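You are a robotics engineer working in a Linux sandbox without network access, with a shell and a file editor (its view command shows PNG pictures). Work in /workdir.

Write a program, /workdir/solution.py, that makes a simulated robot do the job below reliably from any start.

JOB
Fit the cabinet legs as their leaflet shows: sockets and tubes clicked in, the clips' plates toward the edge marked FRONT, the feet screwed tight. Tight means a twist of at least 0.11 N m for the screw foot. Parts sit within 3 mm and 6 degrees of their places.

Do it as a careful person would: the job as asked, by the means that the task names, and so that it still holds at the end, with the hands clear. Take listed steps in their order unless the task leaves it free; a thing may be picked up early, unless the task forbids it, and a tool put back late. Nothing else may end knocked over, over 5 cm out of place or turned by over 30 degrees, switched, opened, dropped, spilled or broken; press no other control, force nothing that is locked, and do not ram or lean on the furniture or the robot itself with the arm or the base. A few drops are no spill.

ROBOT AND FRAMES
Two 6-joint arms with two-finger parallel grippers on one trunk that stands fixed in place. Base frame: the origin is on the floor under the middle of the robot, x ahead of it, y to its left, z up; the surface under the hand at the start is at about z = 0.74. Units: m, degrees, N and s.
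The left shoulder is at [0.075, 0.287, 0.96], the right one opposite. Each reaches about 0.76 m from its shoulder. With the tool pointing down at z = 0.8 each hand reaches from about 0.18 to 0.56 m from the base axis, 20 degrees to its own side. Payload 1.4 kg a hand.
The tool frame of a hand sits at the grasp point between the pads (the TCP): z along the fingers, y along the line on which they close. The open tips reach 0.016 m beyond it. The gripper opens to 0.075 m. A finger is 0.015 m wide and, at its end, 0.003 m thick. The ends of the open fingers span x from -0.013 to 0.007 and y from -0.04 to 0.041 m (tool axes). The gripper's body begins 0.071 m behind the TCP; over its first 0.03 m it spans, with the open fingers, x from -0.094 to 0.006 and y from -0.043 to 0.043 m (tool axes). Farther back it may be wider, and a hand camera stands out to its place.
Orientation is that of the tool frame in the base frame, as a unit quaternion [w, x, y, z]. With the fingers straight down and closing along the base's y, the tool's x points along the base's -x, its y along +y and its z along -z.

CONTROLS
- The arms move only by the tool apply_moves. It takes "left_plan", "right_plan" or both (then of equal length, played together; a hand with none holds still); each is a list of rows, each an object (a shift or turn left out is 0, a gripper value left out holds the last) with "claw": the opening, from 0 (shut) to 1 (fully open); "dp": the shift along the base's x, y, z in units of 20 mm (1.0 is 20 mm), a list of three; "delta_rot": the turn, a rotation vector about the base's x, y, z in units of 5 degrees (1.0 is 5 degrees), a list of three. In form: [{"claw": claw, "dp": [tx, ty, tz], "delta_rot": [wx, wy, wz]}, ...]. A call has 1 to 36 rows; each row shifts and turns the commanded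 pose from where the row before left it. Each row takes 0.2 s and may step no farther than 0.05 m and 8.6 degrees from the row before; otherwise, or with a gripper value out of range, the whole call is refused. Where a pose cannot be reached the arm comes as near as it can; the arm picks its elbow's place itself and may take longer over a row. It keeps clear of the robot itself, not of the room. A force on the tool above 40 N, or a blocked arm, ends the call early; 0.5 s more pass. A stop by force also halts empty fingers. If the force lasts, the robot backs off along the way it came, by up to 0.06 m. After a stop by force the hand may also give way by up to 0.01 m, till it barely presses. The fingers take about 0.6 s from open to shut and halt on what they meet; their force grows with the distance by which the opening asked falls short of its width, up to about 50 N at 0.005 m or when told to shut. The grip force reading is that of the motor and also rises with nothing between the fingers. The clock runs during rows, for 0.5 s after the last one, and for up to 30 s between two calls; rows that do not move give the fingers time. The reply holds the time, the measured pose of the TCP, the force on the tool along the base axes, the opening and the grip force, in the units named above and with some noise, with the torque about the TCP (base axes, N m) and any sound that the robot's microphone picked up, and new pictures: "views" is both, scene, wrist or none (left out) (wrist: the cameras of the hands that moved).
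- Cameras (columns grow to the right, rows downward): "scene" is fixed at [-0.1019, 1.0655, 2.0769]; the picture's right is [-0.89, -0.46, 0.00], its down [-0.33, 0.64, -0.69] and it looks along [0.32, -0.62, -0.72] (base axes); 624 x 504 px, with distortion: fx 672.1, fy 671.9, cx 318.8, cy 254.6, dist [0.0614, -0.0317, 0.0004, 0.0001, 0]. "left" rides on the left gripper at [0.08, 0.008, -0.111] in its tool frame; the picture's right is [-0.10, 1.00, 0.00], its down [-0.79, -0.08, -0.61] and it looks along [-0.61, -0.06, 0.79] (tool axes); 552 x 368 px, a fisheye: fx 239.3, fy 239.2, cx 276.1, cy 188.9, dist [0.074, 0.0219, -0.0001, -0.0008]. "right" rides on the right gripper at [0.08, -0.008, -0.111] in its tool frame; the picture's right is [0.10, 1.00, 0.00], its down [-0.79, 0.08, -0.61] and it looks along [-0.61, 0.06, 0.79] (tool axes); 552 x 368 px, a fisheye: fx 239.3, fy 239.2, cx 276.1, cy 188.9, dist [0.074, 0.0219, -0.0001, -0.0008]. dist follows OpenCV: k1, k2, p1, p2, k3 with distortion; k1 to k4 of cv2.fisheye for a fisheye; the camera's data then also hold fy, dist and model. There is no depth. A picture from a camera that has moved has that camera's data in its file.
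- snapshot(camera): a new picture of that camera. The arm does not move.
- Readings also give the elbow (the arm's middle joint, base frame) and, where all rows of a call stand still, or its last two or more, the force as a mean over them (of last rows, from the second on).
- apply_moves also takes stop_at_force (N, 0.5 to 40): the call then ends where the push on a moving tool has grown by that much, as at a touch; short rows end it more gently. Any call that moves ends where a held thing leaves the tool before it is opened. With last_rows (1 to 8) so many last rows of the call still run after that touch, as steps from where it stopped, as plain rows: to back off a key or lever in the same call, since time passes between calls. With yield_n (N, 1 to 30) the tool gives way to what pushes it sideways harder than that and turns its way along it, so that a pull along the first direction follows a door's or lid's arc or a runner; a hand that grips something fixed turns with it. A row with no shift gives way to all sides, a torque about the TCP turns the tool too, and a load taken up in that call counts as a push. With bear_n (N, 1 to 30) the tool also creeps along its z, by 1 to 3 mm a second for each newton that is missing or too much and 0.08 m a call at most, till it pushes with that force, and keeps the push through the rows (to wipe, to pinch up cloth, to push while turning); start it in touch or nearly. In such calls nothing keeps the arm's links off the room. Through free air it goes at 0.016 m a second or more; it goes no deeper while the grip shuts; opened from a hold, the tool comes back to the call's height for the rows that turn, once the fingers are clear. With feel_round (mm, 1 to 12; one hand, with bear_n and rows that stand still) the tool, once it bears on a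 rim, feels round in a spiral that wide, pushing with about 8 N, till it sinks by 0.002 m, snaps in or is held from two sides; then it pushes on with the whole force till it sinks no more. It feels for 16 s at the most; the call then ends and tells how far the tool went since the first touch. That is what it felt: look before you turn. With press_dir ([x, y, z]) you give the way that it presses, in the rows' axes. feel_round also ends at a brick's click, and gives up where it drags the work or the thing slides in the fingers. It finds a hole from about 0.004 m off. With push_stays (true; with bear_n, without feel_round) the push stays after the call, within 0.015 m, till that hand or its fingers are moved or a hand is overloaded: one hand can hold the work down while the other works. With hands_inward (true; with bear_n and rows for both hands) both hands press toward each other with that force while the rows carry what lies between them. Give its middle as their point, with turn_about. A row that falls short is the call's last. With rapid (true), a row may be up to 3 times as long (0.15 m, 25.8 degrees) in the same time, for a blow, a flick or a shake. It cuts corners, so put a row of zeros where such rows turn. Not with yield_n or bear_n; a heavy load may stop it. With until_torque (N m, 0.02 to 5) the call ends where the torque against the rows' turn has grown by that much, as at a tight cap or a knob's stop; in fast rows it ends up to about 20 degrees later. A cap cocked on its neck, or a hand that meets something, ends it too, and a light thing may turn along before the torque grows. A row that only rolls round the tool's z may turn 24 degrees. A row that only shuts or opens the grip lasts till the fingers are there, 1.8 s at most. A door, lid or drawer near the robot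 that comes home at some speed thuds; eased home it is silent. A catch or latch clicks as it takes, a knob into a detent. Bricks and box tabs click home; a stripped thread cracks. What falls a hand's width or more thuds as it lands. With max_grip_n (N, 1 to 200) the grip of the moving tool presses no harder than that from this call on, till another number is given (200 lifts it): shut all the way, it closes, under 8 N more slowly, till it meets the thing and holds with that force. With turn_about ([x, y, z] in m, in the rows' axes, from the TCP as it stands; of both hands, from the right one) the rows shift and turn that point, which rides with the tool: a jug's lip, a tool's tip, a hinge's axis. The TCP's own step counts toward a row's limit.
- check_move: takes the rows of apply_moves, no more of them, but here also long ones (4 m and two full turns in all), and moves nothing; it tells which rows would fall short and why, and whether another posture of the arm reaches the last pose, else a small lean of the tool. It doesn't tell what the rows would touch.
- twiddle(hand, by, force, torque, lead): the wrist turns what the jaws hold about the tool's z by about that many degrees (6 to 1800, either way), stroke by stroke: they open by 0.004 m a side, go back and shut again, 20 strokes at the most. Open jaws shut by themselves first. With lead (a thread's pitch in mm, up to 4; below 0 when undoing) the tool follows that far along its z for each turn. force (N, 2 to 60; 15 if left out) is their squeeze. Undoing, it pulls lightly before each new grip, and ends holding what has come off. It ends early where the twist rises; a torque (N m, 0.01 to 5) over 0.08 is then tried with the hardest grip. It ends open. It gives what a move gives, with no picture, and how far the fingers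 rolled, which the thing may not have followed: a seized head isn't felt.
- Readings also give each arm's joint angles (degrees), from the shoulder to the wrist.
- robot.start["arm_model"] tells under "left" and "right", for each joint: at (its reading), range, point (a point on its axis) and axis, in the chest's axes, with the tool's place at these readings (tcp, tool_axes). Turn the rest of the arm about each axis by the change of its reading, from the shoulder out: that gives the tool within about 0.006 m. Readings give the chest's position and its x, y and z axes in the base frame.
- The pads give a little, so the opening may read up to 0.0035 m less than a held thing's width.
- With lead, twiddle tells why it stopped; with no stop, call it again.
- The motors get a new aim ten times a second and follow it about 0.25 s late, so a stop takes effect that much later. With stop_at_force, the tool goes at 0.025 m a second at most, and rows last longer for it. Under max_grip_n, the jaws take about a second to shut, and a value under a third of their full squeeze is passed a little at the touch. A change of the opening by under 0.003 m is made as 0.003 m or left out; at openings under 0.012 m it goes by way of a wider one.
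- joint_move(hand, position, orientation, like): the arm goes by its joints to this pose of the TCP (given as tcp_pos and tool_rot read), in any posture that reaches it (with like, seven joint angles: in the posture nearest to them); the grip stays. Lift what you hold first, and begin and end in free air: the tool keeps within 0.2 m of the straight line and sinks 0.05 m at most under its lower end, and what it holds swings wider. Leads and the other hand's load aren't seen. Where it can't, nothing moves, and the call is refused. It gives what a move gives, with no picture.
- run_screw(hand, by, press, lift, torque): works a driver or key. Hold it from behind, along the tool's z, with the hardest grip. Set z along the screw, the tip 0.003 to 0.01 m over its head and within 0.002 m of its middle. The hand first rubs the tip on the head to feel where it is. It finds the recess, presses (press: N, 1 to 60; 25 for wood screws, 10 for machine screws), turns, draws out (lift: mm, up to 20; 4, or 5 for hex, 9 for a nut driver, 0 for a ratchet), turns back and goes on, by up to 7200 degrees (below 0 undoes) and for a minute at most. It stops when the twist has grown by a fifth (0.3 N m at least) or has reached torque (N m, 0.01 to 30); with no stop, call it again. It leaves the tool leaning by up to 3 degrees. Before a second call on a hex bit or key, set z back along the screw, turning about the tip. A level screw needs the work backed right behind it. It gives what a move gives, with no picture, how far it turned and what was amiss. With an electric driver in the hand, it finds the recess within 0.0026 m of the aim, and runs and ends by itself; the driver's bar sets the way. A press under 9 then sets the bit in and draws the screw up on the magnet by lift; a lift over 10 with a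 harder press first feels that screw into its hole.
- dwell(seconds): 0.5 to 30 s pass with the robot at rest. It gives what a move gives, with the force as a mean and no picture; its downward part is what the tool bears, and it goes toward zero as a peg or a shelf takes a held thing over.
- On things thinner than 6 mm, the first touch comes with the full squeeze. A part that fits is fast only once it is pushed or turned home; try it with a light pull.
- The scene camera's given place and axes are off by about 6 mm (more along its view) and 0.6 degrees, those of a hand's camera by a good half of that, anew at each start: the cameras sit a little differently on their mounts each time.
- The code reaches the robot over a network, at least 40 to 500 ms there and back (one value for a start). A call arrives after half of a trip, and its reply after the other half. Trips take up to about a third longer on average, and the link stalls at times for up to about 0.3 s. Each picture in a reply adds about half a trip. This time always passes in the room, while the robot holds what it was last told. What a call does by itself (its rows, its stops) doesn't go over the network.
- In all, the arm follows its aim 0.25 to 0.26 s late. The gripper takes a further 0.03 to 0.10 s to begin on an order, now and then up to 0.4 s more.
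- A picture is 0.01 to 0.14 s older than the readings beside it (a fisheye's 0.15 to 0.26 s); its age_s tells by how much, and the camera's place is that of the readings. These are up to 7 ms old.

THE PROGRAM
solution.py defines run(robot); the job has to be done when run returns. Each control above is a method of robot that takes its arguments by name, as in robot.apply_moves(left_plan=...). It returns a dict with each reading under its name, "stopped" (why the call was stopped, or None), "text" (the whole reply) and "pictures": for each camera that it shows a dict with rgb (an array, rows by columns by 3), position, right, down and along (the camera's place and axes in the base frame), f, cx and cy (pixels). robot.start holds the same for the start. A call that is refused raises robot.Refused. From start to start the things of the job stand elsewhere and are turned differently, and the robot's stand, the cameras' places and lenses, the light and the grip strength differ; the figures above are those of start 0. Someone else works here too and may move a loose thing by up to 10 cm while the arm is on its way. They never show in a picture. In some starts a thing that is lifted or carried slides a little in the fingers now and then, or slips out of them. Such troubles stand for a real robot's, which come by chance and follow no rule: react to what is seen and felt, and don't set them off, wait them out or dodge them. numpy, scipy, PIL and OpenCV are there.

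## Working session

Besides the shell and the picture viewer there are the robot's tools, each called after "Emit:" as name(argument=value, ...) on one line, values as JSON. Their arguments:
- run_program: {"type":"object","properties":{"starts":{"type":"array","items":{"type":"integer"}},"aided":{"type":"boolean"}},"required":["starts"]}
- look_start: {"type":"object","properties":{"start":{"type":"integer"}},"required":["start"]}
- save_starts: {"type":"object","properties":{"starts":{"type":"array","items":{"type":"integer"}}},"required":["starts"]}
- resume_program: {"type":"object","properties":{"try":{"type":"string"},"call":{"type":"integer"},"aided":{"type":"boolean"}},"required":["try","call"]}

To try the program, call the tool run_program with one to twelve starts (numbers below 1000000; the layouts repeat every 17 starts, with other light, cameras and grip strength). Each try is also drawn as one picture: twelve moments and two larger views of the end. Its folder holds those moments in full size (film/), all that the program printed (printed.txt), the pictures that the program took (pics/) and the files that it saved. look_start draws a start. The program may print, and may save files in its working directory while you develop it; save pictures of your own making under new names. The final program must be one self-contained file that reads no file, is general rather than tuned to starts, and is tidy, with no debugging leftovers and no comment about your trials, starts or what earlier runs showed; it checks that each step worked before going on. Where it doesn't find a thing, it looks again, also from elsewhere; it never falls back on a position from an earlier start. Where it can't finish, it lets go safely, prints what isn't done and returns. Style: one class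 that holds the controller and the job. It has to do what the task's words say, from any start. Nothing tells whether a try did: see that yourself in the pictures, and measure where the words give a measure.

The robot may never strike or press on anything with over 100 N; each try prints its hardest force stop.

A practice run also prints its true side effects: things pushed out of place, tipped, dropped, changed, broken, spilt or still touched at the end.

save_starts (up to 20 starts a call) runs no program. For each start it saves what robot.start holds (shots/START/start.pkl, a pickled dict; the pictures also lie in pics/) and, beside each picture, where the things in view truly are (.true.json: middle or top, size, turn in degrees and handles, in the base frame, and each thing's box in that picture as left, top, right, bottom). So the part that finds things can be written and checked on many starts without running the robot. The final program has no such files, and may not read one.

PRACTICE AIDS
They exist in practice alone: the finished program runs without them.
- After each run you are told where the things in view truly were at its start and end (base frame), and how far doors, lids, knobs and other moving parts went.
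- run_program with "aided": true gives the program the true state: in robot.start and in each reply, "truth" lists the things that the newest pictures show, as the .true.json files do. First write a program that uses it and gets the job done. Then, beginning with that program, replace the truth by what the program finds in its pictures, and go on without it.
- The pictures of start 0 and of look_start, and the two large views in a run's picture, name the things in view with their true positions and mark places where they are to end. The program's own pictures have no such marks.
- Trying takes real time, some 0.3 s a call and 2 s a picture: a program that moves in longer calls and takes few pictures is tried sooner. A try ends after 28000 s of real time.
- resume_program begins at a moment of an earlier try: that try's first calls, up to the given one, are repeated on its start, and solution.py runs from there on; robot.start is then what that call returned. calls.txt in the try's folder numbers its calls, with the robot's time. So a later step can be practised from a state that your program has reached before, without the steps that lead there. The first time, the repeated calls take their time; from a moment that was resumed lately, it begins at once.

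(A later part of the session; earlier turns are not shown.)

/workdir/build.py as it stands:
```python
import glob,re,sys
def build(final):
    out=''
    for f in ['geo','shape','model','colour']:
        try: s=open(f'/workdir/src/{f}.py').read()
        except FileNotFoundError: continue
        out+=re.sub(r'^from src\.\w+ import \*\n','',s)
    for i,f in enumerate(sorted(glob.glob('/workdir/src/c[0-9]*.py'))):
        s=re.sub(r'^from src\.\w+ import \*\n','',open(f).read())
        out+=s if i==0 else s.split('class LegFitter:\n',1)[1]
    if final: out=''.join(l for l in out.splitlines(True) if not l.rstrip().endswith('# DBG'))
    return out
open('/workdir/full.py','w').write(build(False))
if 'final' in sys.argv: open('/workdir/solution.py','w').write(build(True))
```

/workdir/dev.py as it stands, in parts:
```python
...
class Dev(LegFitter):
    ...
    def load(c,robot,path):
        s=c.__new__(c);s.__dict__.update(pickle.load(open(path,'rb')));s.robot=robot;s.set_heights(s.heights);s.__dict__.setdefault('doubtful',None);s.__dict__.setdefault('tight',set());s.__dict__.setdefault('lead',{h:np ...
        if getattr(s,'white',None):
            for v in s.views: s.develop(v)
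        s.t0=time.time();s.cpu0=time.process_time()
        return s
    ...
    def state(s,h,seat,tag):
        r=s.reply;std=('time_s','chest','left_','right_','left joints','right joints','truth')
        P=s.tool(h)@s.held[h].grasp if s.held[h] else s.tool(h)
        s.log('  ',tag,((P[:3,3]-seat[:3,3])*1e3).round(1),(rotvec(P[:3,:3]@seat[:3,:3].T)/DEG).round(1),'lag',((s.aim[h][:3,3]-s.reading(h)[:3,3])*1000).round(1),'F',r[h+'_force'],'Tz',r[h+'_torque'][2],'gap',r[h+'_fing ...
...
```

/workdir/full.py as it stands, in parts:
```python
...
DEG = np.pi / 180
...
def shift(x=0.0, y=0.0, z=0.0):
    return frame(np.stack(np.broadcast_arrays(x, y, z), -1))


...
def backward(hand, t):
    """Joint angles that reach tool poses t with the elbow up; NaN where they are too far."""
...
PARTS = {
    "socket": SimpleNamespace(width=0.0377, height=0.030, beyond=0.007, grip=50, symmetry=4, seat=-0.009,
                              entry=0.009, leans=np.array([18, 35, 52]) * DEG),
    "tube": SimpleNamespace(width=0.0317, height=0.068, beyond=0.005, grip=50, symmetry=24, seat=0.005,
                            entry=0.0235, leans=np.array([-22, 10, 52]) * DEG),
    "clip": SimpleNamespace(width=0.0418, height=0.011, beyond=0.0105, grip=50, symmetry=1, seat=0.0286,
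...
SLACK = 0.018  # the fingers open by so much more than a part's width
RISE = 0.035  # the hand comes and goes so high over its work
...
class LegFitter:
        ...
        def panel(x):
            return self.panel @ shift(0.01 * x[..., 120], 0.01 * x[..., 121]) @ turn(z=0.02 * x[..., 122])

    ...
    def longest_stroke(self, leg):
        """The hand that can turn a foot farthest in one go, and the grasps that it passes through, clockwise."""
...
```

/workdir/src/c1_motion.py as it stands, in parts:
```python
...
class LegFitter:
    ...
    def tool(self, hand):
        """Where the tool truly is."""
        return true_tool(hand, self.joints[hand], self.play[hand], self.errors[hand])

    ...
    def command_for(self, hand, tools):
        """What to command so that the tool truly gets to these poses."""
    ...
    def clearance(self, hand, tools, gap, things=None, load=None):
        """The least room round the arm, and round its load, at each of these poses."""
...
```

```bash
cd /workdir && cat src/c5_handle.py; cat dev.py; cat solution.py; cat rep.py hist.py
```

```text
from src.colour import *


class LegFitter:

    # ------------------------------------------------------------ handling parts

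    def holding(self, hand, kind):
        return abs(self.gap(hand) - PARTS[kind].width + 0.001) < 0.0035

    def between_pads(self, kind, grasp):
        """The frame at the pads' touch on a held part: y the way they close, z along the part."""
        axis = unit(grasp[:3, 2] * [1, 0, 1])
        return frame(apply(grasp, PARTS[kind].height * UP) * [1, 0, 1], np.c_[np.cross([0, 1, 0], axis), [0, 1, 0], axis])

    def take(self, hand, thing):
        """Shuts the fingers on a part, which centres it between them; tells whether they hold it."""
        self.grip(hand, PARTS[thing.kind].grip)
        grasp = inverse(self.tool(hand)) @ thing.pose
        pads = self.between_pads(thing.kind, grasp)
        grasp = frame(pads[:3, 3], aligning(grasp[:3, 2], pads[:3, 2]) @ grasp[:3, :3])
        if self.holding(hand, thing.kind):
            self.held[hand] = SimpleNamespace(kind=thing.kind, grasp=grasp @ shift(z=-PARTS[thing.kind].height))
        return self.held[hand] is not None

    def let_go(self, hand, kind):
        self.open(hand, PARTS[kind].width + SLACK)
        self.rise(hand, 0.07 if kind == "clip" else RISE)

    def carried(self, hand, view):
        return SimpleNamespace(kind=self.held[hand].kind, pose=view.tool @ self.held[hand].grasp)

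    def measure_load(self, hand, view, pegs=False):
        """Measures how a part sits in the fingers; tells whether the picture shows it there."""
        load, part = self.held[hand], self.carried(hand, view)
        spread = [0.0015, 0.001, 0.0015, 0.008, 0.04, 0.06 * (load.kind == "clip")]
        support = self.match(part, [view], spread, view.tool @ self.between_pads(load.kind, load.grasp))
        self.log("load", round(support, 2), self.change(view.tool @ load.grasp, part.pose))  # DBG
        if support > 0.4:
            if load.kind == "socket" and pegs:
                before = part.pose  # DBG
                self.find_pegs(part, [view], self.things(), 0.12)
                self.log("pegs %.2f %.1f" % (self.peg_scores.max(), heading(inverse(before) @ part.pose) / DEG))  # DBG
            load.grasp = inverse(view.tool) @ part.pose
        self.keep(view, [part], pegs=True)  # DBG
        return support > 0.4

    def still_held(self, hand):
        """Tells whether the hand has its part; if that has slipped out, the hand draws back."""
        if self.held[hand] and not self.holding(hand, self.held[hand].kind):
            self.show(hand, "LOST")  # DBG
            self.doubtful = self.tool(hand)[:3, 3] * [1, 1, 0] + TABLE * UP
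            self.held[hand] = None
            self.rise(hand)
            self.open(hand)
        return self.held[hand] is not None

    def lower(self, hand, goal):
        """Brings the open fingers down round a part; tells whether they got there."""
        self.settle(hand, shift(z=0.025) @ goal, 0.0012)
        self.glide(hand, goal, step=0.007)
        self.log("lowered", ((self.tool(hand) - goal)[:3, 3] * 1e3).round(1))  # DBG
        return np.linalg.norm(self.tool(hand)[:3, 3] - goal[:3, 3]) < 0.0045

    def rise(self, hand, height=RISE):
        if not self.glide(hand, shift(z=height) @ self.tool(hand)):
            self.trim(hand)

    def pick(self, plan):
        """Picks up a loose part and measures it in the fingers; tells whether the hand has it."""
        hand, thing = plan.hand, plan.thing
        thing.tries = getattr(thing, "tries", 0) + 1
        self.open(hand, PARTS[thing.kind].width + SLACK)
        if not self.travel(hand, shift(z=RISE) @ thing.pose @ plan.grasp):
            return False
        view = self.look(hand)
        self.notice(view)
        before = thing.pose  # DBG
        turning = 0.1 * (thing.kind == "clip" or abs(thing.pose[2, 2]) < 0.95)
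        support = self.match(thing, [view], [0.003, 0.003, 0.0007, 0.005, 0.005, turning])
        self.log("pick", hand, thing.kind, thing.pose[:3, 3], round(support, 2), self.change(before, thing.pose))  # DBG
        self.keep(view, [thing])  # DBG
        if support < 0.35:
            self.forget(thing)
        if self.doubtful is not None:
            return False
        if not (self.lower(hand, thing.pose @ plan.grasp) and self.take(hand, thing)):
            self.show(hand, "PICK FAILED")  # DBG
            self.let_go(hand, thing.kind)
            self.forget(thing)
            return False
        self.loose = [other for other in self.loose if other is not thing]
        self.rise(hand)
        if self.still_held(hand) and not self.measure_load(hand, self.look(hand), pegs=True):
            self.show(hand, "UNSEEN LOAD")  # DBG
            self.glide(hand, shift(z=0.002) @ thing.pose @ plan.grasp, step=0.004)
            self.let_go(hand, thing.kind)
            self.forget(thing)
        return self.held[hand] is not None

    def carry(self, hand, pose):
        """Takes the held part to a pose and measures it again; gives the picture, or None."""
        arrived = self.travel(hand, pose @ inverse(self.held[hand].grasp))
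        if not (self.still_held(hand) and arrived):
            return None
        view = self.look(hand)
        self.measure_load(hand, view)
        return view

    def put_down(self, hand, pose):
        kind = self.held[hand].kind
        if self.carry(hand, shift(z=0.02) @ pose) is None:
            return
        goal = pose @ inverse(self.held[hand].grasp)
        self.settle(hand, shift(z=0.005) @ goal, 0.0012)
        self.glide(hand, shift(z=-0.002) @ goal, step=0.003)
        self.state(hand, pose, "put")  # DBG
        if self.still_held(hand):
            self.loose.append(SimpleNamespace(kind=kind, pose=pose))
            self.let_go(hand, kind)

    # ------------------------------------------------------------ fitting parts

    def sight_leg(self, hand, leg, view, others=()):
        """Follows the panel, and then a leg in particular; gives the panel's pose as seen there, or None."""
        others = list(others) + ([self.carried(hand, view)] if self.held[hand] else [])
        panel = self.track_panel([view], others)
        if panel is None:
            self.log("PANEL UNSEEN")  # DBG
            self.keep(view, self.assembly(), half=150, k=1)  # DBG
            self.doubtful = self.panel[:3, 3]
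            return None
        move, support = self.fit(self.assembly_on(panel), [view], [0.0007, 0.0007, 0.0004, 0.002, 0.002, 0.002],
                                 panel @ shift(*LEGS[leg]), self.loose + others, 3, 0.06)
        self.log("local", round(support, 2), self.change(panel @ shift(*LEGS[leg]), move @ panel @ shift(*LEGS[leg])))  # DBG
        self.keep(view, self.assembly_on(move @ panel), others=others, at=apply(self.panel, [*LEGS[leg], 0.03]), half=75, k=2)  # DBG
        return move @ panel

    def misfit(self, hand, leg):
        """Looks how high the held part is over its seat, how it is turned, and how far aside it is
        if it stands on the rim."""
        if not self.still_held(hand):
            return None
        kind, view = self.held[hand].kind, self.look(hand)
        panel = self.sight_leg(hand, leg, view) if self.measure_load(hand, view) else None
        if panel is None:
            return None
        part = self.carried(hand, view).pose
        miss, sight = (part - panel @ self.seat(kind, leg))[:3, 3], (part - view.pose)[:3, 3]
        aside = miss + sight * (PARTS[kind].entry - miss[2]) / sight[2]
        self.log("   MISFIT", kind, (miss * 1e3).round(1), (aside[:2] * 1e3).round(1), "%.1f" % (wrap(heading(inverse(panel) @ part), np.pi / 2) / DEG))  # DBG
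        return SimpleNamespace(height=miss[2], aside=aside[:2], yaw=heading(inverse(panel) @ part))

    def offer(self, hand, leg, spin):
        """Sets the held part into the mouth of its place; gives how far it has still to go, or None."""
        kind = self.held[hand].kind
        part = PARTS[kind]
        view = self.carry(hand, shift(z=part.entry + 0.015) @ self.panel @ self.seat(kind, leg) @ spin)
        panel = view and self.sight_leg(hand, leg, view)
        if panel is None or np.isinf(self.fitting_strain(hand, kind, leg, (spin @ inverse(self.held[hand].grasp))[None])):
            return None
        seat, aside = panel @ self.seat(kind, leg) @ spin, np.zeros(2)
        for attempt, yaw in enumerate((0, 0, 0, 3, -3, 6, -6, 0)):
            start = (shift(*aside, part.entry + 0.003) @ seat @ turn(z=yaw * DEG * (kind == "socket"))
                     @ inverse(self.held[hand].grasp))
            self.settle(hand, start)
            self.state(hand, seat, "start")  # DBG
            self.glide(hand, shift(z=-0.011) @ start, step=0.002)
            self.state(hand, seat, "offered")  # DBG
            miss = self.misfit(hand, leg)
            if miss and miss.height < part.entry - 0.002:
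                return miss
            self.rise(hand, 0.012)
            if miss is None:
                return None
            aside += self.random.normal(0, 0.0004 * (attempt > 1), 2) - 0.7 * np.clip(miss.aside, -0.003, 0.003)

    def push_home(self, hand, leg, miss):
        """Pushes harder and harder till the part clicks or is seen on its seat; tells whether it got there."""
        kind, self.heard = self.held[hand].kind, ""
        axis = frame((self.tool(hand) @ self.held[hand].grasp)[:3, 3])
        goal = axis @ shift(z=-miss.height) @ turn(z=-miss.yaw * (kind == "clip")) @ inverse(axis) @ self.tool(hand)
        for force in (6, 12, 18, 24, 29, 34):
            stopped = self.glide(hand, goal, force, step=0.004)
            self.state(hand, axis @ shift(z=-miss.height), "push %d" % force) if miss else None  # DBG
            home = "snap" in self.heard
            if not home and (stopped or force >= (18 if kind == "clip" else 34)):
                miss = self.misfit(hand, leg)
                home = bool(miss) and miss.height < 0.0012
            if home or stopped or not miss:
                break
        self.glide(hand, shift(z=0.003) @ self.tool(hand))
        return home

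    def inspect(self, hand, kind, leg):
        """Looks how a fitted part sits; gives its pose as seen, or None."""
        seat, view = self.fitted.pop((kind, leg)), self.look(hand)
        panel = self.sight_leg(hand, leg, view, [SimpleNamespace(kind=kind, pose=self.panel @ seat)])
        if panel is None:
            self.fitted[kind, leg] = seat
            return None
        part = SimpleNamespace(kind=kind, pose=panel @ seat)
        support = self.match(part, [view], [0.0003, 0.0003, 0.004, 0.005, 0.005, 0.1 * (kind == "clip")])
        self.fitted[kind, leg] = self.on_axis(kind, leg, inverse(panel) @ part.pose)
        self.log("INSPECT", kind, leg, round(support, 2), self.change(panel @ self.seat(kind, leg), part.pose))  # DBG
        self.keep(view, [part], others=self.assembly_on(panel))  # DBG
        if support < 0.35:
            self.doubtful = self.panel[:3, 3]
            return None
        return panel @ self.fitted[kind, leg]

    def on_axis(self, kind, leg, pose):
        return shift(*LEGS[leg], pose[2, 3]) @ turn(z=heading(pose))

    def install(self, hand, leg, spin):
        """Sets the held part into its place and, but for a foot, pushes it home."""
        kind = self.held[hand].kind
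        miss = self.offer(hand, leg, spin)
        if miss is None:
            return
        if kind != "foot" and not self.push_home(hand, leg, miss) and kind != "clip":
            self.rise(hand, PARTS[kind].entry + 0.01)
        elif self.still_held(hand):
            self.fitted[kind, leg] = shift(z=THREAD * (kind == "foot")) @ self.seat(kind, leg) @ spin
            self.let_go(hand, kind)
            self.inspect(hand, kind, leg)
        self.still_held(hand)

    def reach_for(self, hand, kind, leg, grasp):
        """Brings the open fingers round a part that is in its place; gives the part's pose, or None."""
        self.open(hand, PARTS[kind].width + SLACK)
        if not self.travel(hand, shift(z=0.07 if kind == "clip" else RISE) @ self.panel @ self.fitted[kind, leg] @ grasp):
            return None
        pose = self.inspect(hand, kind, leg)
        if pose is None or self.lower(hand, pose @ grasp):
            return pose
        self.let_go(hand, kind)

    def reseat(self, kind, leg):
        """Grips a part that is in its place but not home, and pushes it again."""
        seat, grasps = self.fitted.pop((kind, leg)), GRASPS[kind][0]
        costs = np.array([self.fitting_strain(hand, kind, leg, grasps) for hand in HANDS])
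        side, best = np.unravel_index(np.argmin(costs + self.random.random(costs.shape)), costs.shape)
        hand, self.fitted[kind, leg] = HANDS[side], seat
        pose = self.reach_for(hand, kind, leg, grasps[best]) if np.isfinite(costs.min()) else None
        self.log("RESEAT", kind, leg, hand, pose is not None)  # DBG
        if pose is None:
            return
        if self.take(hand, SimpleNamespace(kind=kind, pose=pose)):
            del self.fitted[kind, leg]
            miss = self.misfit(hand, leg)
            self.fitted[kind, leg] = self.seat(kind, leg) if miss and self.push_home(hand, leg, miss) else seat
        self.let_go(hand, kind)
        self.inspect(hand, kind, leg)

    def screw(self, leg):
        """Turns a foot stroke by stroke, till it is down and stops the hand twice running."""
        hand, grasps = self.longest_stroke(leg)
        foot = hand and self.reach_for(hand, "foot", leg, grasps[0])
        if foot is None:
            return
        angles, gap = STROKE_STEP * np.arange(len(grasps)), PARTS["foot"].width + SLACK
        self.log("stroke", hand, round(angles[-1] / DEG), round(np.arctan2(-grasps[0, 2, 0], -grasps[0, 2, 2]) / DEG))  # DBG
        stops = seated = 0
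        for count in range(8 + int(10 * np.pi / angles[-1])):
            height = self.height("foot", leg)
            self.grip(hand, min(14 + 4 * seated, 30))
            if not self.holding(hand, "foot"):
                break
            tools = shift(z=-np.minimum(PITCH * angles / (2 * np.pi), max(height, 0))) @ foot @ grasps
            push = min(4 + 2 * count, 10) if height > THREAD - 0.0015 else 2
            stopped = self.steer(hand, tools[1:], push, until_torque=0.2)
            reached = np.argmin(np.linalg.norm(tools[:, :3, 1] - self.tool(hand)[:3, 1], axis=1))
            self.log("   TURN h %.1f" % (height * 1e3), round(angles[reached] / DEG), self.reply[hand + "_torque"][2], self.reply[hand + "_force"], stopped and stopped[:90])  # DBG
            self.open(hand, gap)
            self.fitted["foot", leg] = self.fitted["foot", leg] @ shift(z=tools[reached, 2, 3] - tools[0, 2, 3])
            self.steer(hand, shift(z=tools[reached, 2, 3] - tools[0, 2, 3]) @ foot @ grasps[reached::-1])
            self.trim(hand)
            foot = self.inspect(hand, "foot", leg)
            if foot is None:
                break
            down = self.height("foot", leg) < 0.0015
            seated += down
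            stops = stops + 1 if down and stopped and (not stops or angles[reached] < 45 * DEG) else 0
            if stops == 2:
                self.tight.add(leg)
                break
            self.settle(hand, foot @ grasps[0], 0.0015)
        self.let_go(hand, "foot")

    # ------------------------------------------------------------ the job

    def height(self, kind, leg):
        """How far a fitted part was last seen over its seat."""
        return self.fitted[kind, leg][2, 3] - PARTS[kind].seat

    def done(self, kind, leg):
        if (kind, leg) not in self.fitted or self.height(kind, leg) > 0.002:
            return False
        if kind == "clip":
            return abs(heading(self.fitted[kind, leg])) < 3.5 * DEG
        return kind != "foot" or leg in self.tight

    def undone(self, kind):
        """The legs that still want work on a part, the farthest first."""
        legs = [leg for leg in range(COUNTS[kind]) if not self.done(kind, leg)]
        return sorted(legs, key=lambda leg: -apply(self.panel, [*LEGS[leg], 0])[0])

    def bring(self, kind, leg):
        """Picks up a part, and fits it or puts it where it can be grasped better; tells whether there was a way."""
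        plan = self.plan(kind, leg, 45) or self.plan(kind, leg, 150)
        self.log("plan", kind, leg, plan and "%s %.1f %.0f" % (plan.hand, plan.cost, np.arctan2(-plan.grasp[2, 0], -plan.grasp[2, 2]) / DEG))  # DBG
        if plan is None or not self.pick(plan):
            return plan is not None
        hand = plan.hand
        stations = self.best_stations(hand, plan)
        for _ in range(2):
            cost, spin = self.best_fitting(hand, leg) if self.held[hand] else (np.inf, None)
            if cost < (stations[0][0] if stations else np.inf) and self.doubtful is None:
                self.install(hand, leg, spin)
        for pose in [pose for _, pose in stations[:8]] + [plan.thing.pose]:
            if self.held[hand]:
                self.put_down(hand, pose)
        return True

    def fit_all(self, kind):
        """Works on the parts of one kind till all are home; tells whether they are."""
        setbacks = 0
        for _ in range(10 * COUNTS[kind]):
            if self.doubtful is not None:
                self.search()
            legs = self.undone(kind)
            if not legs or any(self.held.values()) or setbacks > 5:
                break
            leg = legs[setbacks % len(legs)]
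            if (kind, leg) in self.fitted:
                self.screw(leg) if kind == "foot" else self.reseat(kind, leg)
            elif not self.bring(kind, leg):
                setbacks += 1
                if self.missing(kind):
                    self.doubtful = self.panel[:3, 3]
        return not self.undone(kind)

    def prepare(self):
        """Finds the panel, calibrates both arms against it, and finds the parts and what else is on the table."""
        if not self.find_panel():
            return False
        for hand in HANDS:
            if not self.calibrate(hand):
                return False
            self.survey(hand)
        for hand in HANDS * 2:
            if self.face_front():
                break
            ends = np.vstack([apply(side, LABEL) for side in (self.panel, self.panel @ turn(z=np.pi))])
            list(self.look_around(hand, ends, 3))
        else:
            return False
        self.balance_colours()
        votes, weight = self.votes(self.views)
        self.map_table(votes, weight)
        self.find_things(self.views, votes)
        self.map_heights(votes, weight)
        self.log("found", {kind: self.missing(kind) for kind in COUNTS}, [round(float(t.support), 2) for t in self.loose])  # DBG
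        if any(map(self.missing, ORDER)):
            self.doubtful = self.panel[:3, 3]
        return True

    def leave(self):
        """Lets go of all, takes the hands clear and says what is not done."""
        for hand in HANDS:
            self.park(hand)
        self.log("END", {kind: self.undone(kind) for kind in ORDER})  # DBG

    def run(self):
        if self.prepare():
            all(self.fit_all(kind) for kind in ORDER)
        self.leave()


def run(robot):
    LegFitter(robot).run()
import sys,pickle,time;sys.path.insert(0,'/workdir')
from full import *
import full
np.set_printoptions(precision=4,suppress=True,linewidth=200)
class Dev(LegFitter):
    def __init__(s,robot):
        s.calls=0;s.now=robot.start.get('truth');s.truth0=s.now;s.t0=time.time();s.cpu0=time.process_time();LegFitter.__init__(s,robot)
    def log(s,*a):
        print('#%d %.0fs'%(s.calls,s.reply.get('time_s',0)),*a,file=open('dbg.txt','a') if s.robot is not None else sys.stdout)
    def called(s,name,r):
        s.calls+=1
        if 'truth' in r: s.now=r['truth']
    def looked(s,v): v.truth=s.now;v.call=s.calls
    def show(s,h,tag=''):
        r=s.reply;std=('time_s','chest','left_','right_','left joints','right joints','truth')
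        T=s.tool(h);e=s.reading(h)
        s.log(tag,h,(T[:3,3]*1000).round(1),'lag',((s.aim[h][:3,3]-e[:3,3])*1000).round(1),'F',r[h+'_force'],'T',r[h+'_torque'],'gap',r[h+'_finger_gap'],r[h+'_gripper_force'],[l[:150] for l in r['text'].split('\n') if not l.startswith(std)])
    def save(s,name='state'):
        d={k:v for k,v in s.__dict__.items() if k not in('robot','field')};keep=[]
        for v in s.views: keep.append({k:v.__dict__.pop(k) for k in list(v.__dict__) if k in('blind','edges','masks')})
        pickle.dump(d,open(name+'.pkl','wb'))
        for v,k in zip(s.views,keep): v.__dict__.update(k)
        s.log('saved',name,'cpu %.0f real %.0f'%(time.process_time()-s.cpu0,time.time()-s.t0))
    @classmethod
    def load(c,robot,path):
        s=c.__new__(c);s.__dict__.update(pickle.load(open(path,'rb')));s.robot=robot;s.set_heights(s.heights);s.__dict__.setdefault('doubtful',None);s.__dict__.setdefault('tight',set());s.__dict__.setdefault('lead',{h:np.zeros(6) for h in HANDS})
        if getattr(s,'white',None):
            for v in s.views: s.develop(v)
        s.t0=time.time();s.cpu0=time.process_time()
        return s
    def overlay(s,v,things,half=50,k=3,others=(),pegs=False,at=None):
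        P=[project(v.lens,apply(inverse(v.pose),s.contour(v,t,list(things)+list(others),pg)[0])) for t in things for pg in((False,True) if pegs and t.kind=='socket' else (False,))]
        uv=np.vstack(P);c=project(v.lens,apply(inverse(v.pose),apply(things[0].pose,SURFACES[things[0].kind].mean(0)) if at is None else at)).round()
        im=cv2.getRectSubPix(v.rgb,(2*half+1,2*half+1),(float(c[0]),float(c[1])));im=(255*(im/255.)**.6).astype(np.uint8)
        im=cv2.resize(im,None,fx=k,fy=k,interpolation=cv2.INTER_CUBIC)[...,::-1].copy()
        for x,y in (uv-c+half+.5)*k-.5: cv2.circle(im,(int(round(x)),int(round(y))),1,(0,255,255),-1)
        return im
    def brief(s):
        x,sd=s.fitted_by;k=np.array([1e3,1e3,1e3,1/DEG,1/DEG,1/DEG,1])
        return ' '.join('%.1f'%a for a in x*k)+' | '+' '.join('%.1f'%a for a in sd*k)
    def keep(s,v,things,**k):
        import os
        if s.robot is None: return
        os.makedirs('o',exist_ok=True);s.kept=getattr(s,'kept',0)+1
        cv2.imwrite('o/%03d_%d.png'%(s.calls,s.kept),s.overlay(v,things,**k))
    def state(s,h,seat,tag):
        r=s.reply;std=('time_s','chest','left_','right_','left joints','right joints','truth')
        P=s.tool(h)@s.held[h].grasp if s.held[h] else s.tool(h)
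        s.log('  ',tag,((P[:3,3]-seat[:3,3])*1e3).round(1),(rotvec(P[:3,:3]@seat[:3,:3].T)/DEG).round(1),'lag',((s.aim[h][:3,3]-s.reading(h)[:3,3])*1000).round(1),'F',r[h+'_force'],'Tz',r[h+'_torque'][2],'gap',r[h+'_finger_gap'],[l[:130] for l in r['text'].split('\n') if not l.startswith(std)] or '')
    def change(s,a,b):
        return ' '.join('%.1f'%x for x in np.r_[(b-a)[:3,3]*1e3,rotvec(b[:3,:3]@a[:3,:3].T)/DEG])
import sys,os;sys.path.insert(0,'/workdir')
from dev import *
def run(robot):
    s=Dev(robot)
    try: s.run()
    finally: s.save()
import sys,glob,re
for d in sorted(glob.glob('/workdir/runs/%s*'%sys.argv[1])):
    try: L=open(d+'/dbg.txt').read().splitlines()
    except FileNotFoundError: continue
    out=[];
    for l in L:
        w=l.split();c=w[0]
        if w[2]=='plan': out.append(('\n  ' if not out or w[3] not in ''.join(out) else ' ')+('%s%s'%(w[3],w[4]) if not out or w[3] not in ''.join(out) else w[4])+(w[5][0]+w[7] if len(w)>7 else 'NONE'))
        elif 'MISFIT' in l: out.append('.')
        elif 'snap' in l and 'push' in l: out.append('s'+w[3])
        elif 'TURN' in l: out.append('T' if l.endswith('None') else '!')
        elif w[2]=='search': out.append('(search%s)'%c)
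        else:
            for k in('LOST','PICK FAILED','UNSEEN LOAD','PANEL UNSEEN','RESEAT','no route','gone'):
                if k in l: out.append('(%s%s)'%(k,c))
            if 'STOP' in l and 'torque' not in l and 'twist' not in l: out.append('(STOP%s)'%c)
            if w[2] in('END','saved'): out.append('\n  '+l)
    print(d.split('/')[-1],''.join(out))
import sys,pickle
sys.path.insert(0,'/workdir')
from dev import *
d=pickle.load(open(sys.argv[1]+'/state.pkl','rb'));last=None
for v in d['views']:
    c=sorted((tuple(t['centre']),t['tilt']) for t in v.truth or [] if sys.argv[2] in t['name'])
    if c and c!=last and (len(sys.argv)<4 or int(sys.argv[3])<=v.call<=int(sys.argv[4])): print(v.call,v.hand,v.tool[:3,3].round(3),c);last=c
```

```bash
cd /workdir && python3 rep.py 025 | cut -c1-400; grep -n "foot" runs/025_start51/dbg.txt | head; tail -n 75 runs/025_start51/dbg.txt | head -45 | cut -c1-220; tail -3 runs/025_start53/dbg.txt | cut -c1-200; free -m
```

```text
025_start51 
  socket2l30.s18 3r30.s12 0r30.s12 1l30..s24
  tube2l10.s18 3l-0 3r10.s12 0l10.s12 1l10..s18
  clip0l10..... 1l10........
  foot2r-0 2l20..(no route#502)(no route#503)(no route#504)(no route#505)(no route#506)(no route#507)(no route#508)(no route#509)(no route#510)(no route#511)(no route#512)(no route#513)(no route#514)(no route#515)(no route#516)(no route#517)(no route#518)(no route#519)(no route#520)(no route#521)(no route#522)(no route#523)(no route#524)(no route#525)(no route#526)(no route#527)(no route#528)(no r
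  #540 985s END {'socket': [], 'tube': [], 'clip': [], 'foot': [2, 3, 0, 1]}
  #540 985s saved state cpu 342 real 2057
025_start53 
  socket2r30...........s18 3r30.....s12 0l30..s12 1r30.s6
  tube2l10.s12
025_start54 
  socket0r30..s12 1l30.s12 2r30..s18 3l30.s12
  tube0l-0 0r10.s18 1l10.s18 2l20....s18 3l120 3l50 3l10.s18
  clip0l-0 0r20....... 1l-10..
  foot0r20.(no route#513)(no route#514)(no route#515)(no route#516)(no route#517)(no route#518)(no route#519)(no route#520)(no route#521)(no route#522)(no route#523)(no route#524)(no route#525)(no route#526)(no route#527)(no route#528)(no route#529)(no route#530)(no route#531)(no route#532)(no route#533)(no route#534)(no route#535)(no route#536)(no route#537)(no route#538)(no route#539)(no route#5
  #552 1073s END {'socket': [], 'tube': [], 'clip': [], 'foot': [0, 1, 2, 3]}
  #552 1073s saved state cpu 326 real 2122
025_start55 
  socket1r30...s18 0r30...s12 3l30..s12 2r30...s12
  tube1r-0..s18 0l-10 0r10.s18 3l10.s18 2l120 2r60 2r10.s12
  clip1r-0 1r20.. 0l-20 0r10..
2:#83 221s found {'socket': 0, 'tube': 0, 'foot': 0, 'clip': 0, 'block': 0} [0.72, 0.87, 0.83, 0.78, 0.78, 0.79, 0.73, 0.83, 0.72, 0.71, 0.76, 0.69, 0.69, 0.7, 0.63]
274:#449 821s plan foot 2 right 2.6 -0
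275:#453 839s pick right foot [ 0.423  -0.4118  0.741 ] 0.82 -0.1 -0.8 -0.0 0.0 -0.0 -0.0
280:#469 864s plan foot 2 left 0.6 20
281:#474 882s pick left foot [ 0.4052 -0.0195  0.7581] 0.79 -0.1 0.4 0.1 -0.1 0.1 -0.0
292:#491 935s    MISFIT foot [ 0.8 -4.1 19.7] [ 0.8 -4.7] 14.4
298:#498 943s    MISFIT foot [ 0.1 -0.8 12. ] [0.3 6.1] 14.4
301:#501 946s INSPECT foot 2 0.73 -0.0 -0.1 12.3 0.1 -0.0 15.0
340:#540 985s END {'socket': [], 'tube': [], 'clip': [], 'foot': [2, 3, 0, 1]}
#445 817s load 0.54 -0.5 -0.0 0.5 0.2 0.3 -0.1
#445 817s panel 0.72 [-0.9 -0.2 -1.8 -0.3  0.3 -0. ]
#445 817s local 0.77 0.1 0.1 0.0 0.0 0.0 -0.0
#445 817s    MISFIT clip [ 0.2 -0.1 -1.3] [-50.4   1.7] -0.2
#449 821s panel 0.74 [ 1.4 -0.4 -0.5 -0.2 -0.  -0.1]
#449 821s local 0.82 0.2 0.1 -0.0 0.0 0.0 0.0
#449 821s INSPECT clip 1 0.58 0.5 -0.0 -1.2 0.1 0.5 -0.4
#449 821s plan foot 2 right 2.6 -0
#453 839s pick right foot [ 0.423  -0.4118  0.741 ] 0.82 -0.1 -0.8 -0.0 0.0 -0.0 -0.0
#458 845s lowered [0.5 1.2 0.3]
#461 848s load 0.7 0.5 1.0 0.1 -0.1 0.0 0.0
#463 856s load 0.79 0.1 -0.3 -0.2 -0.2 -0.1 -0.0
#467 861s    put [-0.3  0.4 -0.1] [0.1 0.1 0.1] lag [ 1.3 -1.5 -3.7] F [2.7, 1.9, 6.2] Tz -0.06 gap 0.0468 
#469 864s plan foot 2 left 0.6 20
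#474 882s pick left foot [ 0.4052 -0.0195  0.7581] 0.79 -0.1 0.4 0.1 -0.1 0.1 -0.0
#477 917s lowered [-0.2  0.7  0.6]
#480 920s load 0.75 -0.5 -1.3 -0.1 -0.5 0.3 0.0
#482 924s load 0.79 0.1 -0.0 0.0 -0.2 -0.0 -0.0
#482 924s panel 0.77 [ 2.7  0.2  0.  -0.  -0.2 -0.5]
#482 924s local 0.81 0.0 0.1 0.0 0.0 -0.0 0.0
#489 932s    start [ 0.2 -0.7 21.8] [-0.1 -0.  -0. ] lag [2.5 0.6 1.4] F [-6.2, 1.7, -2.1] Tz 0.04 gap 0.0464 
#490 935s    offered [ 0.3 -1.  18. ] [-0.2 -0.3 -0.2] lag [ 2.4  0.2 -6.1] F [5.3, -2.6, 11.7] Tz 0.07 gap 0.0464 
#491 935s load 0.79 0.0 -0.2 -0.0 -0.2 -0.0 -0.0
#491 935s panel 0.77 [-2.2 -0.4 -1.5 -0.4 -0.   0.5]
#491 935s local 0.76 0.0 0.1 0.1 0.0 -0.0 0.0
#491 935s    MISFIT foot [ 0.8 -4.1 19.7] [ 0.8 -4.7] 14.4
#496 941s    start [-0.6  2.4 21.4] [0.2 0.1 0. ] lag [ 1.4 -2.6  3. ] F [2.8, -0.9, -1.8] Tz 0.09 gap 0.0464 
#497 943s    offered [-0.3  2.2 11.3] [ 0.1 -0.  -0. ] lag [ 1.1 -1.9  0.2] F [-0.4, 0.6, 1.1] Tz 0.08 gap 0.0464 
#498 943s load 0.8 0.0 -0.0 -0.0 -0.1 -0.0 0.0
#498 943s panel 0.77 [ 0.1  0.3 -0.5 -0.2 -0.1  0.1]
#498 943s local 0.71 0.0 0.1 -0.0 0.0 -0.0 0.0
#498 943s    MISFIT foot [ 0.1 -0.8 12. ] [0.3 6.1] 14.4
#501 946s panel 0.77 [ 0.2  0.3  0.1 -0.1 -0.1 -0.1]
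#501 946s local 0.72 0.0 0.1 -0.0 0.0 -0.0 0.0
#501 946s INSPECT foot 2 0.73 -0.0 -0.1 12.3 0.1 -0.0 15.0
#502 947s no route left [0.5164 0.1096 0.9153]
#503 948s no route left [0.5164 0.1096 0.9153]
#504 949s no route left [0.5164 0.1096 0.9153]
#505 950s no route left [0.5164 0.1096 0.9153]
#506 951s no route left [0.5164 0.1096 0.9153]
#507 952s no route left [0.5164 0.1096 0.9153]
#508 953s no route left [0.5164 0.1096 0.9153]
#509 954s no route left [0.5164 0.1096 0.9153]
#510 955s no route left [0.5164 0.1096 0.9153]
#511 956s no route left [0.5164 0.1096 0.9153]
#328 586s    MISFIT tube [ 0.5 -0.7 16.3] [-2.8  2. ] -29.8
#329 588s    push 6 [-1.1  0.3 -1.7] [ 0.3 -0.  53.1] lag [-0.8  1.1 -6.8] F [4.6, -2.7, 12.4] Tz 0.01 gap 0.0302 
#330 589s    push 12 [-1.5  0.5 -3.3] [ 0.4  0.  53.1] lag [-6.5  4.5 -9.7] F [-0.6, 0.5, 12.9] Tz 0.05 gap 0.0302 ['heard: snap']
               total        used        free      shared  buff/cache   available
Mem:            3984         275        3801          13          64        3709
Swap:              0           0           0
```

```bash
cd /workdir && python3 build.py && cat > d1.py <<'E'
from dev import *
import resource
s=Dev.load(None,'runs/025_start51/state.pkl')
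print(len(s.views), resource.getrusage(0).ru_maxrss/1e3)
hand,g=s.longest_stroke(2)
print(hand,len(g))
foot=s.panel@s.fitted['foot',2]
goal=shift(z=RISE)@foot@g[0]
print(backward(hand,goal)/DEG, backward(hand,s.command_for(hand,goal))/DEG)
print(backward(hand,foot@g)/DEG)
v=[v for v in s.views if v.call<=501][-1]
print(v.q/DEG, v.tool[:3,3])
print(s.clearance(hand,np.array([v.tool,goal]),PARTS['foot'].width+SLACK))
E
python3 d1.py
```

```text
117 1410.188
left 19
[-24.4531  64.4639  19.1669  96.7323  70.0032 -91.0617] [-24.6425      nan      nan      nan  69.708  -93.6283]
[[-24.4531  58.1142  39.6935  82.5555  70.0032 -91.0617]
 [-24.438   55.3002  44.9938  77.16    70.1561 -82.5372]
 [-24.3828  52.8964  49.4954  72.2013  70.7158 -74.0081]
 [-24.2879  50.8195  53.3769  67.6547  71.673  -65.5158]
 [-24.1547  49.0305  56.7218  63.54    73.0079 -57.0952]
 [-23.9854  47.5079  59.5747  59.8903  74.691  -48.7718]
 [-23.7832  46.2377  61.9623  56.7393  76.6849 -40.5598]
 [-23.5518  45.209   63.9028  54.1153  78.9461 -32.4618]
 [-23.296   44.413   65.4093  52.0401  81.4266 -24.4696]
 [-23.021   43.8427  66.4919  50.5287  84.0753 -16.566 ]
 [-22.7326  43.4926  67.1579  49.5908  86.8393  -8.7266]
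 [-22.4371  43.3593  67.4116  49.2317  89.6643  -0.9225]
 [-22.1408  43.4416  67.255   49.4534  92.4957   6.8778]
 [-21.8502  43.7401  66.6869  50.2547  95.279   14.7061]
 [-21.5715  44.2579  65.7035  51.631   97.9598  22.5921]
 [-21.3107  44.9999  64.2981  53.574  100.4848  30.5615]
 [-21.0731  45.9728  62.4613  56.0698 102.8024  38.6333]
 [-20.8635  47.185   60.1809  59.0985 104.8637  46.8181]
 [-20.6861  48.6467  57.4401  62.633  106.624   55.116 ]]
[-20.9801  51.1199  45.9381  74.8661 107.5165  61.6724] [0.5158 0.1137 0.9099]
[0.0172 0.0225]
```

```bash
cd /workdir && sed -n 3,110p runs/025_start53/dbg.txt | grep -v "panel \|local " | cut -c1-170
```

```text
#84 204s plan socket 2 right 0.4 30
#87 238s pick right socket [ 0.5259 -0.5144  0.7386] 0.64 -0.8 -1.4 0.1 -0.0 -0.1 0.0
#90 243s lowered [-0.6 -0.2  0.4]
#93 246s load 0.64 2.0 -0.2 0.2 -0.0 -0.1 0.0
#93 246s pegs 0.50 -1.5
#95 254s load 0.53 0.1 -0.4 -4.4 0.4 0.5 0.0
#102 262s    start [ 0.7 -0.5 12.8] [0.1 0.  0. ] lag [-1.8  0.5 -1.8] F [-1.9, 1.0, 1.7] Tz -0.08 gap 0.0358 
#103 264s    offered [-0.9  0.3  7.5] [ 0.4  0.4 -0.1] lag [ 1.  -0.6 -9.1] F [4.1, 1.1, 12.7] Tz 0.09 gap 0.0358 
#104 264s load 0.51 0.2 0.1 -0.1 0.0 -0.1 -0.0
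#104 264s    MISFIT socket [ 1.4 -0.2  8. ] [ 2.4 -1.2] -0.5
#112 274s    start [-3.1 -0.4 10.1] [-0.1  0.2 -0.1] lag [1.1 2.8 2.4] F [4.0, 3.2, -2.0] Tz 0.09 gap 0.0358 
#113 276s    offered [-4.5  0.7  7.6] [ 0.3  0.7 -0.6] lag [ 3.4  0.1 -8.7] F [4.9, 3.0, 11.0] Tz 0.13 gap 0.0358 
#114 276s load 0.54 -0.1 0.1 -0.1 -0.2 -0.1 0.0
#114 276s    MISFIT socket [-2.9 -0.2  7.8] [-1.9 -1.3] -0.9
#121 284s    start [-0.3  1.6 12.1] [-0.1 -0.   0. ] lag [-0.9 -1.1 -1.4] F [-2.0, -1.1, -1.2] Tz -0.06 gap 0.0358 
#122 287s    offered [2.4 3.6 8.1] [ 0.4 -0.7  0. ] lag [-1.9 -0.6 -8.8] F [1.6, -0.2, 9.0] Tz 0.03 gap 0.0358 
#123 287s load 0.51 -0.3 0.3 -0.1 0.1 0.1 0.0
#123 287s    MISFIT socket [4.4 3.3 8. ] [5.3 2.3] -0.4
#131 296s    start [-2.1  0.2 12.3] [ 0. -0.  3.] lag [ 0.1 -1.7  0.6] F [-1.6, -0.4, -3.0] Tz 0.04 gap 0.0358 
#132 298s    offered [-4.1 -1.2  6.8] [-0.1  0.1  3. ] lag [ 2.5  1.  -8.2] F [-4.4, -4.7, 9.7] Tz 0.11 gap 0.0358 
#133 298s load 0.53 0.1 0.1 0.0 0.1 0.1 -0.0
#133 298s    MISFIT socket [-1.7 -2.1  7.9] [-0.7 -3.1] 2.7
#141 308s    start [-2.2  2.6 11.5] [ 0.  -0.1 -2.8] lag [1.8 1.3 1.7] F [8.6, 3.3, -1.9] Tz 0.02 gap 0.0358 
#142 310s    offered [-4.2  1.1  7.3] [-0.4  0.5 -3.4] lag [ 2.8  1.2 -8. ] F [-3.5, -3.4, 9.3] Tz 0.03 gap 0.0358 
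#143 310s load 0.51 -0.0 0.0 -0.0 0.0 0.0 -0.0
#143 310s    MISFIT socket [-2.5  0.1  7.9] [-1.6 -1.1] -3.9
#151 320s    start [-1.4  2.8 12.7] [-0.   0.2  6. ] lag [-0.5 -2.1  1.1] F [5.9, 3.7, -1.3] Tz 0.02 gap 0.0358 
#152 322s    offered [-2.7  1.6  7. ] [-0.2  0.7  5.7] lag [ 2.9 -0.9 -9.1] F [3.8, 2.9, 13.4] Tz 0.05 gap 0.0358 
#153 322s load 0.52 0.3 -0.1 0.3 0.1 0.1 -0.0
#153 322s    MISFIT socket [-0.6  0.8  8. ] [ 0.4 -0.1] 5.3
#161 333s    start [ 0.3  4.1 14.2] [ 0.1 -0.1 -6. ] lag [-0.6  0.5 -1.3] F [2.5, 1.5, 1.5] Tz -0.02 gap 0.0358 
#162 335s    offered [0.  5.  7.8] [ 0.4 -0.2 -6.4] lag [-1.   0.6 -8.2] F [6.3, 0.8, 11.4] Tz 0.07 gap 0.0358 
#163 335s load 0.51 -0.1 -0.2 -0.1 -0.3 -0.1 -0.0
#163 335s    MISFIT socket [1.8 4.1 8. ] [2.5 3.1] -6.7
#171 345s    start [-1.6  1.6 10.2] [-0.  -0.2 -0.3] lag [1.2 1.8 3.6] F [7.7, 5.1, -2.2] Tz 0.05 gap 0.0358 
#172 347s    offered [-1.9  2.8  7.3] [ 0.6  0.1 -0.4] lag [-0.4  1.4 -7.9] F [4.8, 1.8, 12.5] Tz -0.01 gap 0.0358 
#173 347s load 0.54 -0.2 0.3 -0.1 0.1 0.1 0.0
#173 347s    MISFIT socket [0.1 1.8 7.8] [1.2 0.6] -1.0
#176 350s load 0.55 0.0 0.0 0.0 0.0 0.1 0.0
#183 359s    start [ 1.1  1.2 11.6] [ 0.3 -0.2 -0. ] lag [ 0.8 -1.  -1.5] F [2.3, 1.6, -0.6] Tz 0.04 gap 0.0358 
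#184 361s    offered [1.7 2.1 6.7] [ 0.6 -0.3 -0.4] lag [-0.3 -2.1 -8.7] F [-5.6, -5.1, 8.1] Tz 0.06 gap 0.0358 
#185 361s load 0.53 -0.1 0.1 -0.0 0.1 -0.0 0.0
#185 361s    MISFIT socket [1.6 3.3 8. ] [2.4 2.4] -0.5
#190 367s    start [-1.7 -1.6 12.1] [-0.1  0.1 -0.2] lag [0.5 1.2 1.3] F [-2.2, -1.7, -1.9] Tz 0.04 gap 0.0358 
#191 369s    offered [-1.2 -0.5  7. ] [ 0.4 -0.1 -0.2] lag [ 0.6  0.3 -8.2] F [4.8, 2.0, 10.0] Tz 0.03 gap 0.0358 
#192 369s load 0.5 0.2 -0.1 0.1 0.1 0.0 0.0
#192 369s    MISFIT socket [-0.6 -0.3  8. ] [ 0.3 -1.3] -0.4
#200 379s    start [-0.6 -0.2 11.9] [ 0.1 -0.4  0.1] lag [-0.2  0.4 -1. ] F [0.7, 0.6, 1.6] Tz 0.06 gap 0.0358 
#201 381s    offered [-1.6  1.1  4. ] [ 0.1  0.4 -1.1] lag [-1.  -0.2 -5.2] F [-0.2, -1.2, 7.1] Tz -0.15 gap 0.0358 
#202 381s load 0.53 -0.0 0.2 -0.1 0.2 0.3 -0.0
#202 381s    MISFIT socket [-1.6  2.1  4.5] [ 2.3 -2.3] -1.4
#203 383s    push 6 [-0.2 -0.2  0.4] [  1.3  -0.4 172.2] lag [  0.3  -4.  -10.2] F [-4.8, -3.9, 12.8] Tz -0.05 gap 0.0358 
#204 384s    push 12 [-0.1 -1.2 -3. ] [  1.   -0.2 172.2] lag [  1.6  -9.9 -13.3] F [1.1, 0.5, 14.2] Tz -0.19 gap 0.0358 
#205 385s    push 18 [-0.8 -2.3 -5.5] [  1.3   0.5 172.2] lag [ -2.8 -14.8 -16.8] F [2.0, -0.1, 20.6] Tz -0.29 gap 0.0358 ['heard: snap']
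#209 389s INSPECT socket 2 0.76 -0.1 -0.1 -1.4 -0.0 0.2 -90.0
#209 389s plan socket 3 right 0.4 30
#212 399s pick right socket [ 0.481  -0.348   0.7397] 0.55 0.1 0.6 -0.1 0.1 -0.0 0.0
#214 402s lowered [ 1.6 -0.4  0.8]
#217 405s load 0.58 1.8 1.3 -1.4 -0.1 0.1 -0.0
#217 405s pegs 0.39 0.0
#219 411s load 0.63 0.9 -0.8 -0.5 -0.5 -0.5 0.0
#220 413s    start [ 0.5  0.1 11.5] [-0.1 -0.3 -0.2] lag [-0.8  0.9 -0.9] F [0.2, 0.6, 2.5] Tz -0.02 gap 0.037 
#221 415s    offered [-0.2 -0.4  6.6] [-0.4  0.3  0.1] lag [-0.6  1.2 -8. ] F [-3.4, 3.4, 21.2] Tz 0.04 gap 0.037 
#222 415s load 0.6 -0.2 0.4 0.1 0.1 -0.0 -0.0
#222 415s    MISFIT socket [0.3 2.3 7.9] [-0.3  3.7] 0.5
#228 422s    start [ 0.5 -1.9 12.2] [ 0.2 -0.4  0.1] lag [ 2.1 -0.6  1.2] F [4.5, 2.1, -1.5] Tz 0.05 gap 0.037 
#229 424s    offered [ 0.5 -2.9  6.8] [-0.4 -0.2  0.1] lag [ 1.5  0.5 -6.7] F [-5.8, -0.1, 18.0] Tz 0.09 gap 0.037 
#230 424s load 0.61 -0.1 0.2 0.1 -0.1 -0.1 0.0
#230 424s    MISFIT socket [ 0.9 -0.3  7.8] [0.2 1.1] 0.6
#233 428s    start [ 0.1 -3.2 12.1] [-0.2  0.2  0. ] lag [-1.8  0.8 -1.5] F [-5.5, -1.9, 0.2] Tz 0.07 gap 0.037 
#234 430s    offered [-2.3 -4.1  6.8] [-0.4  0.6 -0.1] lag [ 1.6  2.3 -8. ] F [-2.7, 1.3, 22.1] Tz 0.06 gap 0.037 
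#235 430s load 0.6 -0.1 0.4 0.1 0.2 0.0 -0.0
```

```bash
cd /workdir && for r in 51 53 54 55; do echo == $r; awk '/start \[/{s=$0} /MISFIT/{print s; print $0; s=""} /plan /{print}' runs/025_start$r/dbg.txt | grep -v '^$' | sed 's/lag.*//' | awk '/plan/{p=$0; n=0; next} /start/{st=$0; next} /MISFIT/{ if(n==0) print p " || " st " || " $0; n++}' | sed 's/#[0-9]* [0-9]*s//g; s/  */ /g'; done
```

```text
== 51
 plan socket 2 left 0.4 30 || start [-0.5 0.5 12.7] [-0. 0.2 0.1] || MISFIT socket [1.1 1.9 5.2] [-1.7 -2.9] -1.3
 plan socket 3 right 0.4 30 || start [ 0.3 0.5 12.4] [ 0.2 -0.1 -0.1] || MISFIT socket [-0.2 0.9 4.7] [ 2.4 -4.5] 0.9
 plan socket 0 right 0.4 30 || start [ 0.1 -0.2 12.6] [-0.1 -0. -0. ] || MISFIT socket [1.4 0.1 6.9] [-1.4 0.3] 0.5
 plan socket 1 left 0.4 30 || start [-0.5 1.3 12.9] [ 0.2 0. -0. ] || MISFIT socket [0.9 3.1 8.1] [-0.3 2.7] 0.0
 plan tube 2 left 0.1 10 || start [-0.5 0.3 25.8] [ 0.2 0.1 -0. ] || MISFIT tube [ 0.1 -1.1 16.3] [0.2 3.1] 15.0
 plan tube 3 right 0.0 10 || start [ 0.1 0.1 26.7] [ 0. 0.1 -0.2] || MISFIT tube [-0.3 -0.6 15.7] [-4.3 -2.5] 14.6
 plan tube 0 left 0.0 10 || start [ 0.6 -0.2 26.9] [-0.1 -0.1 0.1] || MISFIT tube [ 0.7 -0.6 16.3] [-2.9 1.5] -14.7
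 plan tube 1 left 0.0 10 || start [-0.1 0.3 26.4] [ 0.1 0. -0.1] || MISFIT tube [ 1.8 2.2 21.8] [1.4 3. ] 15.0
 plan clip 0 left 0.0 10 || start [ 0.2 0.1 63.1] [0. 0.1 0.2] || MISFIT clip [ 1.7 0.4 60.4] [1.5 0.5] 0.3
 plan clip 1 left 0.1 10 || start [-1.3 1.7 63. ] [0.6 0.3 0.1] || MISFIT clip [ 1.3 2.4 60. ] [0.6 2.4] 0.4
 plan foot 2 left 0.6 20 || start [ 0.2 -0.7 21.8] [-0.1 -0. -0. ] || MISFIT foot [ 0.8 -4.1 19.7] [ 0.8 -4.7] 14.4
== 53
 plan socket 2 right 0.4 30 || start [ 0.7 -0.5 12.8] [0.1 0. 0. ] || MISFIT socket [ 1.4 -0.2 8. ] [ 2.4 -1.2] -0.5
 plan socket 3 right 0.4 30 || start [ 0.5 0.1 11.5] [-0.1 -0.3 -0.2] || MISFIT socket [0.3 2.3 7.9] [-0.3 3.7] 0.5
 plan socket 0 left 0.4 30 || start [-0.4 -0.4 11.7] [-0.1 -0.1 -0. ] || MISFIT socket [0. 1.3 8.3] [0.7 2. ] 0.5
 plan socket 1 right 0.4 30 || start [-0. 0.1 11.1] [-0. 0.1 0.2] || MISFIT socket [-0.9 1.8 2.5] [ 0.9 -7.3] -0.1
 plan tube 2 left 0.0 10 || start [-0.3 0.3 26.7] [0.1 0.2 0.1] || MISFIT tube [ 0.5 -0.7 16.3] [-2.8 2. ] -29.8
== 54
 plan socket 0 right 0.4 30 || start [ 1.8 -0.1 12. ] [ 0.1 -0.3 -0. ] || MISFIT socket [ 1.7 -1.3 8. ] [ 2.3 -2.6] -0.3
 plan socket 1 left 0.4 30 || start [ 0.1 -0.3 13.8] [-0.1 0.1 0. ] || MISFIT socket [-0.4 -1. 4.7] [2.3 4.5] -0.7
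 plan socket 2 right 0.4 30 || start [-0.1 -0.7 10.9] [-0.1 0.1 -0. ] || MISFIT socket [-0.2 0.8 7.6] [-1.5 2.1] 0.1
 plan socket 3 left 0.4 30 || start [ 0.4 -0.6 11.5] [-0.2 -0. 0. ] || MISFIT socket [1.4 2. 4.4] [-2.9 -2.6] 0.6
 plan tube 0 right 0.3 10 || start [-0.2 0.7 26.2] [0.2 0.1 0.1] || MISFIT tube [-0.1 0. 15.8] [-4. 2.4] -14.6
 plan tube 1 left 0.0 10 || start [-0.4 0. 26.2] [-0. 0.1 -0.1] || MISFIT tube [ 1.1 0.2 16.8] [-2.3 2.1] 44.9
 plan tube 2 left 0.4 20 || start [ 0.9 -1. 25.7] [-0.1 -0.1 -0.1] || MISFIT tube [ 4.1 -1.2 22.6] [ 3.7 -0.7] 0.2
 plan tube 3 left 0.0 10 || start [-1.3 -0.1 26.8] [-0. 0.4 -0.1] || MISFIT tube [-0.3 0.1 14.1] [-4.2 4. ] -44.9
 plan clip 0 right 0.4 20 || start [ 0.7 2.2 64.9] [ 0.3 -0.2 0.2] || MISFIT clip [ 1. 2.4 59.7] [-0.1 2.8] 0.1
 plan clip 1 left 1.0 -10 || start [-0.2 -0.1 63.7] [-0.1 0.1 0. ] || MISFIT clip [ 1.2 0.6 57.1] [2.2 1.6] 0.2
 plan foot 0 right 0.6 20 || start [ 0.7 0.2 22.6] [-0. -0.1 -0. ] || MISFIT foot [-0. 0.4 10.9] [-0.5 -7.4] -30.1
== 55
 plan socket 1 right 0.4 30 || start [ 1.3 0.3 12.7] [ 0.2 -0.1 -0. ] || MISFIT socket [2.6 1.4 7.8] [1.1 2.4] 0.2
 plan socket 0 right 0.4 30 || start [-0.3 -0. 11.7] [ 0.1 0. -0. ] || MISFIT socket [-0.9 -0.7 8.2] [-0.8 -1.8] -0.5
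 plan socket 3 left 0.4 30 || start [ 0.5 -0.3 12.3] [ 0. -0.2 -0.2] || MISFIT socket [0.9 1. 8.4] [1.6 1.7] 0.7
 plan socket 2 right 1.2 30 || start [-0.4 0. 12.8] [-0.2 0.3 -0. ] || MISFIT socket [-2.3 0. 7.5] [-3.4 1.8] 0.4
 plan tube 1 right 0.3 -0 || start [-0.5 0.2 25.8] [-0.1 0.2 -0.1] || MISFIT tube [-2.1 3.9 22.3] [-2.2 4.4] -44.9
 plan tube 0 right 0.0 10 || start [-0.1 -0.6 26.4] [-0.2 -0. 0. ] || MISFIT tube [ 0.5 -0.3 18.3] [-2.7 -0.5] -30.1
 plan tube 3 left 0.0 10 || start [-0.3 -0.2 27. ] [-0. 0.1 -0.2] || MISFIT tube [ 0.9 0.2 16.1] [-1.9 3.7] -44.4
 plan tube 2 right 0.0 10 || start [-0.2 -0.4 26.1] [0. 0.2 0. ] || MISFIT tube [ 1.1 -0.2 16.7] [-2.9 -0.4] -0.1
 plan clip 1 right 0.4 20 || start [-0.3 -0.1 62.9] [-0.2 0.2 -0.1] || MISFIT clip [ 1.5 0.2 56.7] [-3.2 1.4] -0.1
 plan clip 0 right 0.0 10 || start [-0.2 -0.2 63.4] [-0.1 0.2 -0.1] || MISFIT clip [ 1.1 -0.2 59.8] [ 0.4 -0.2] 0.0
```

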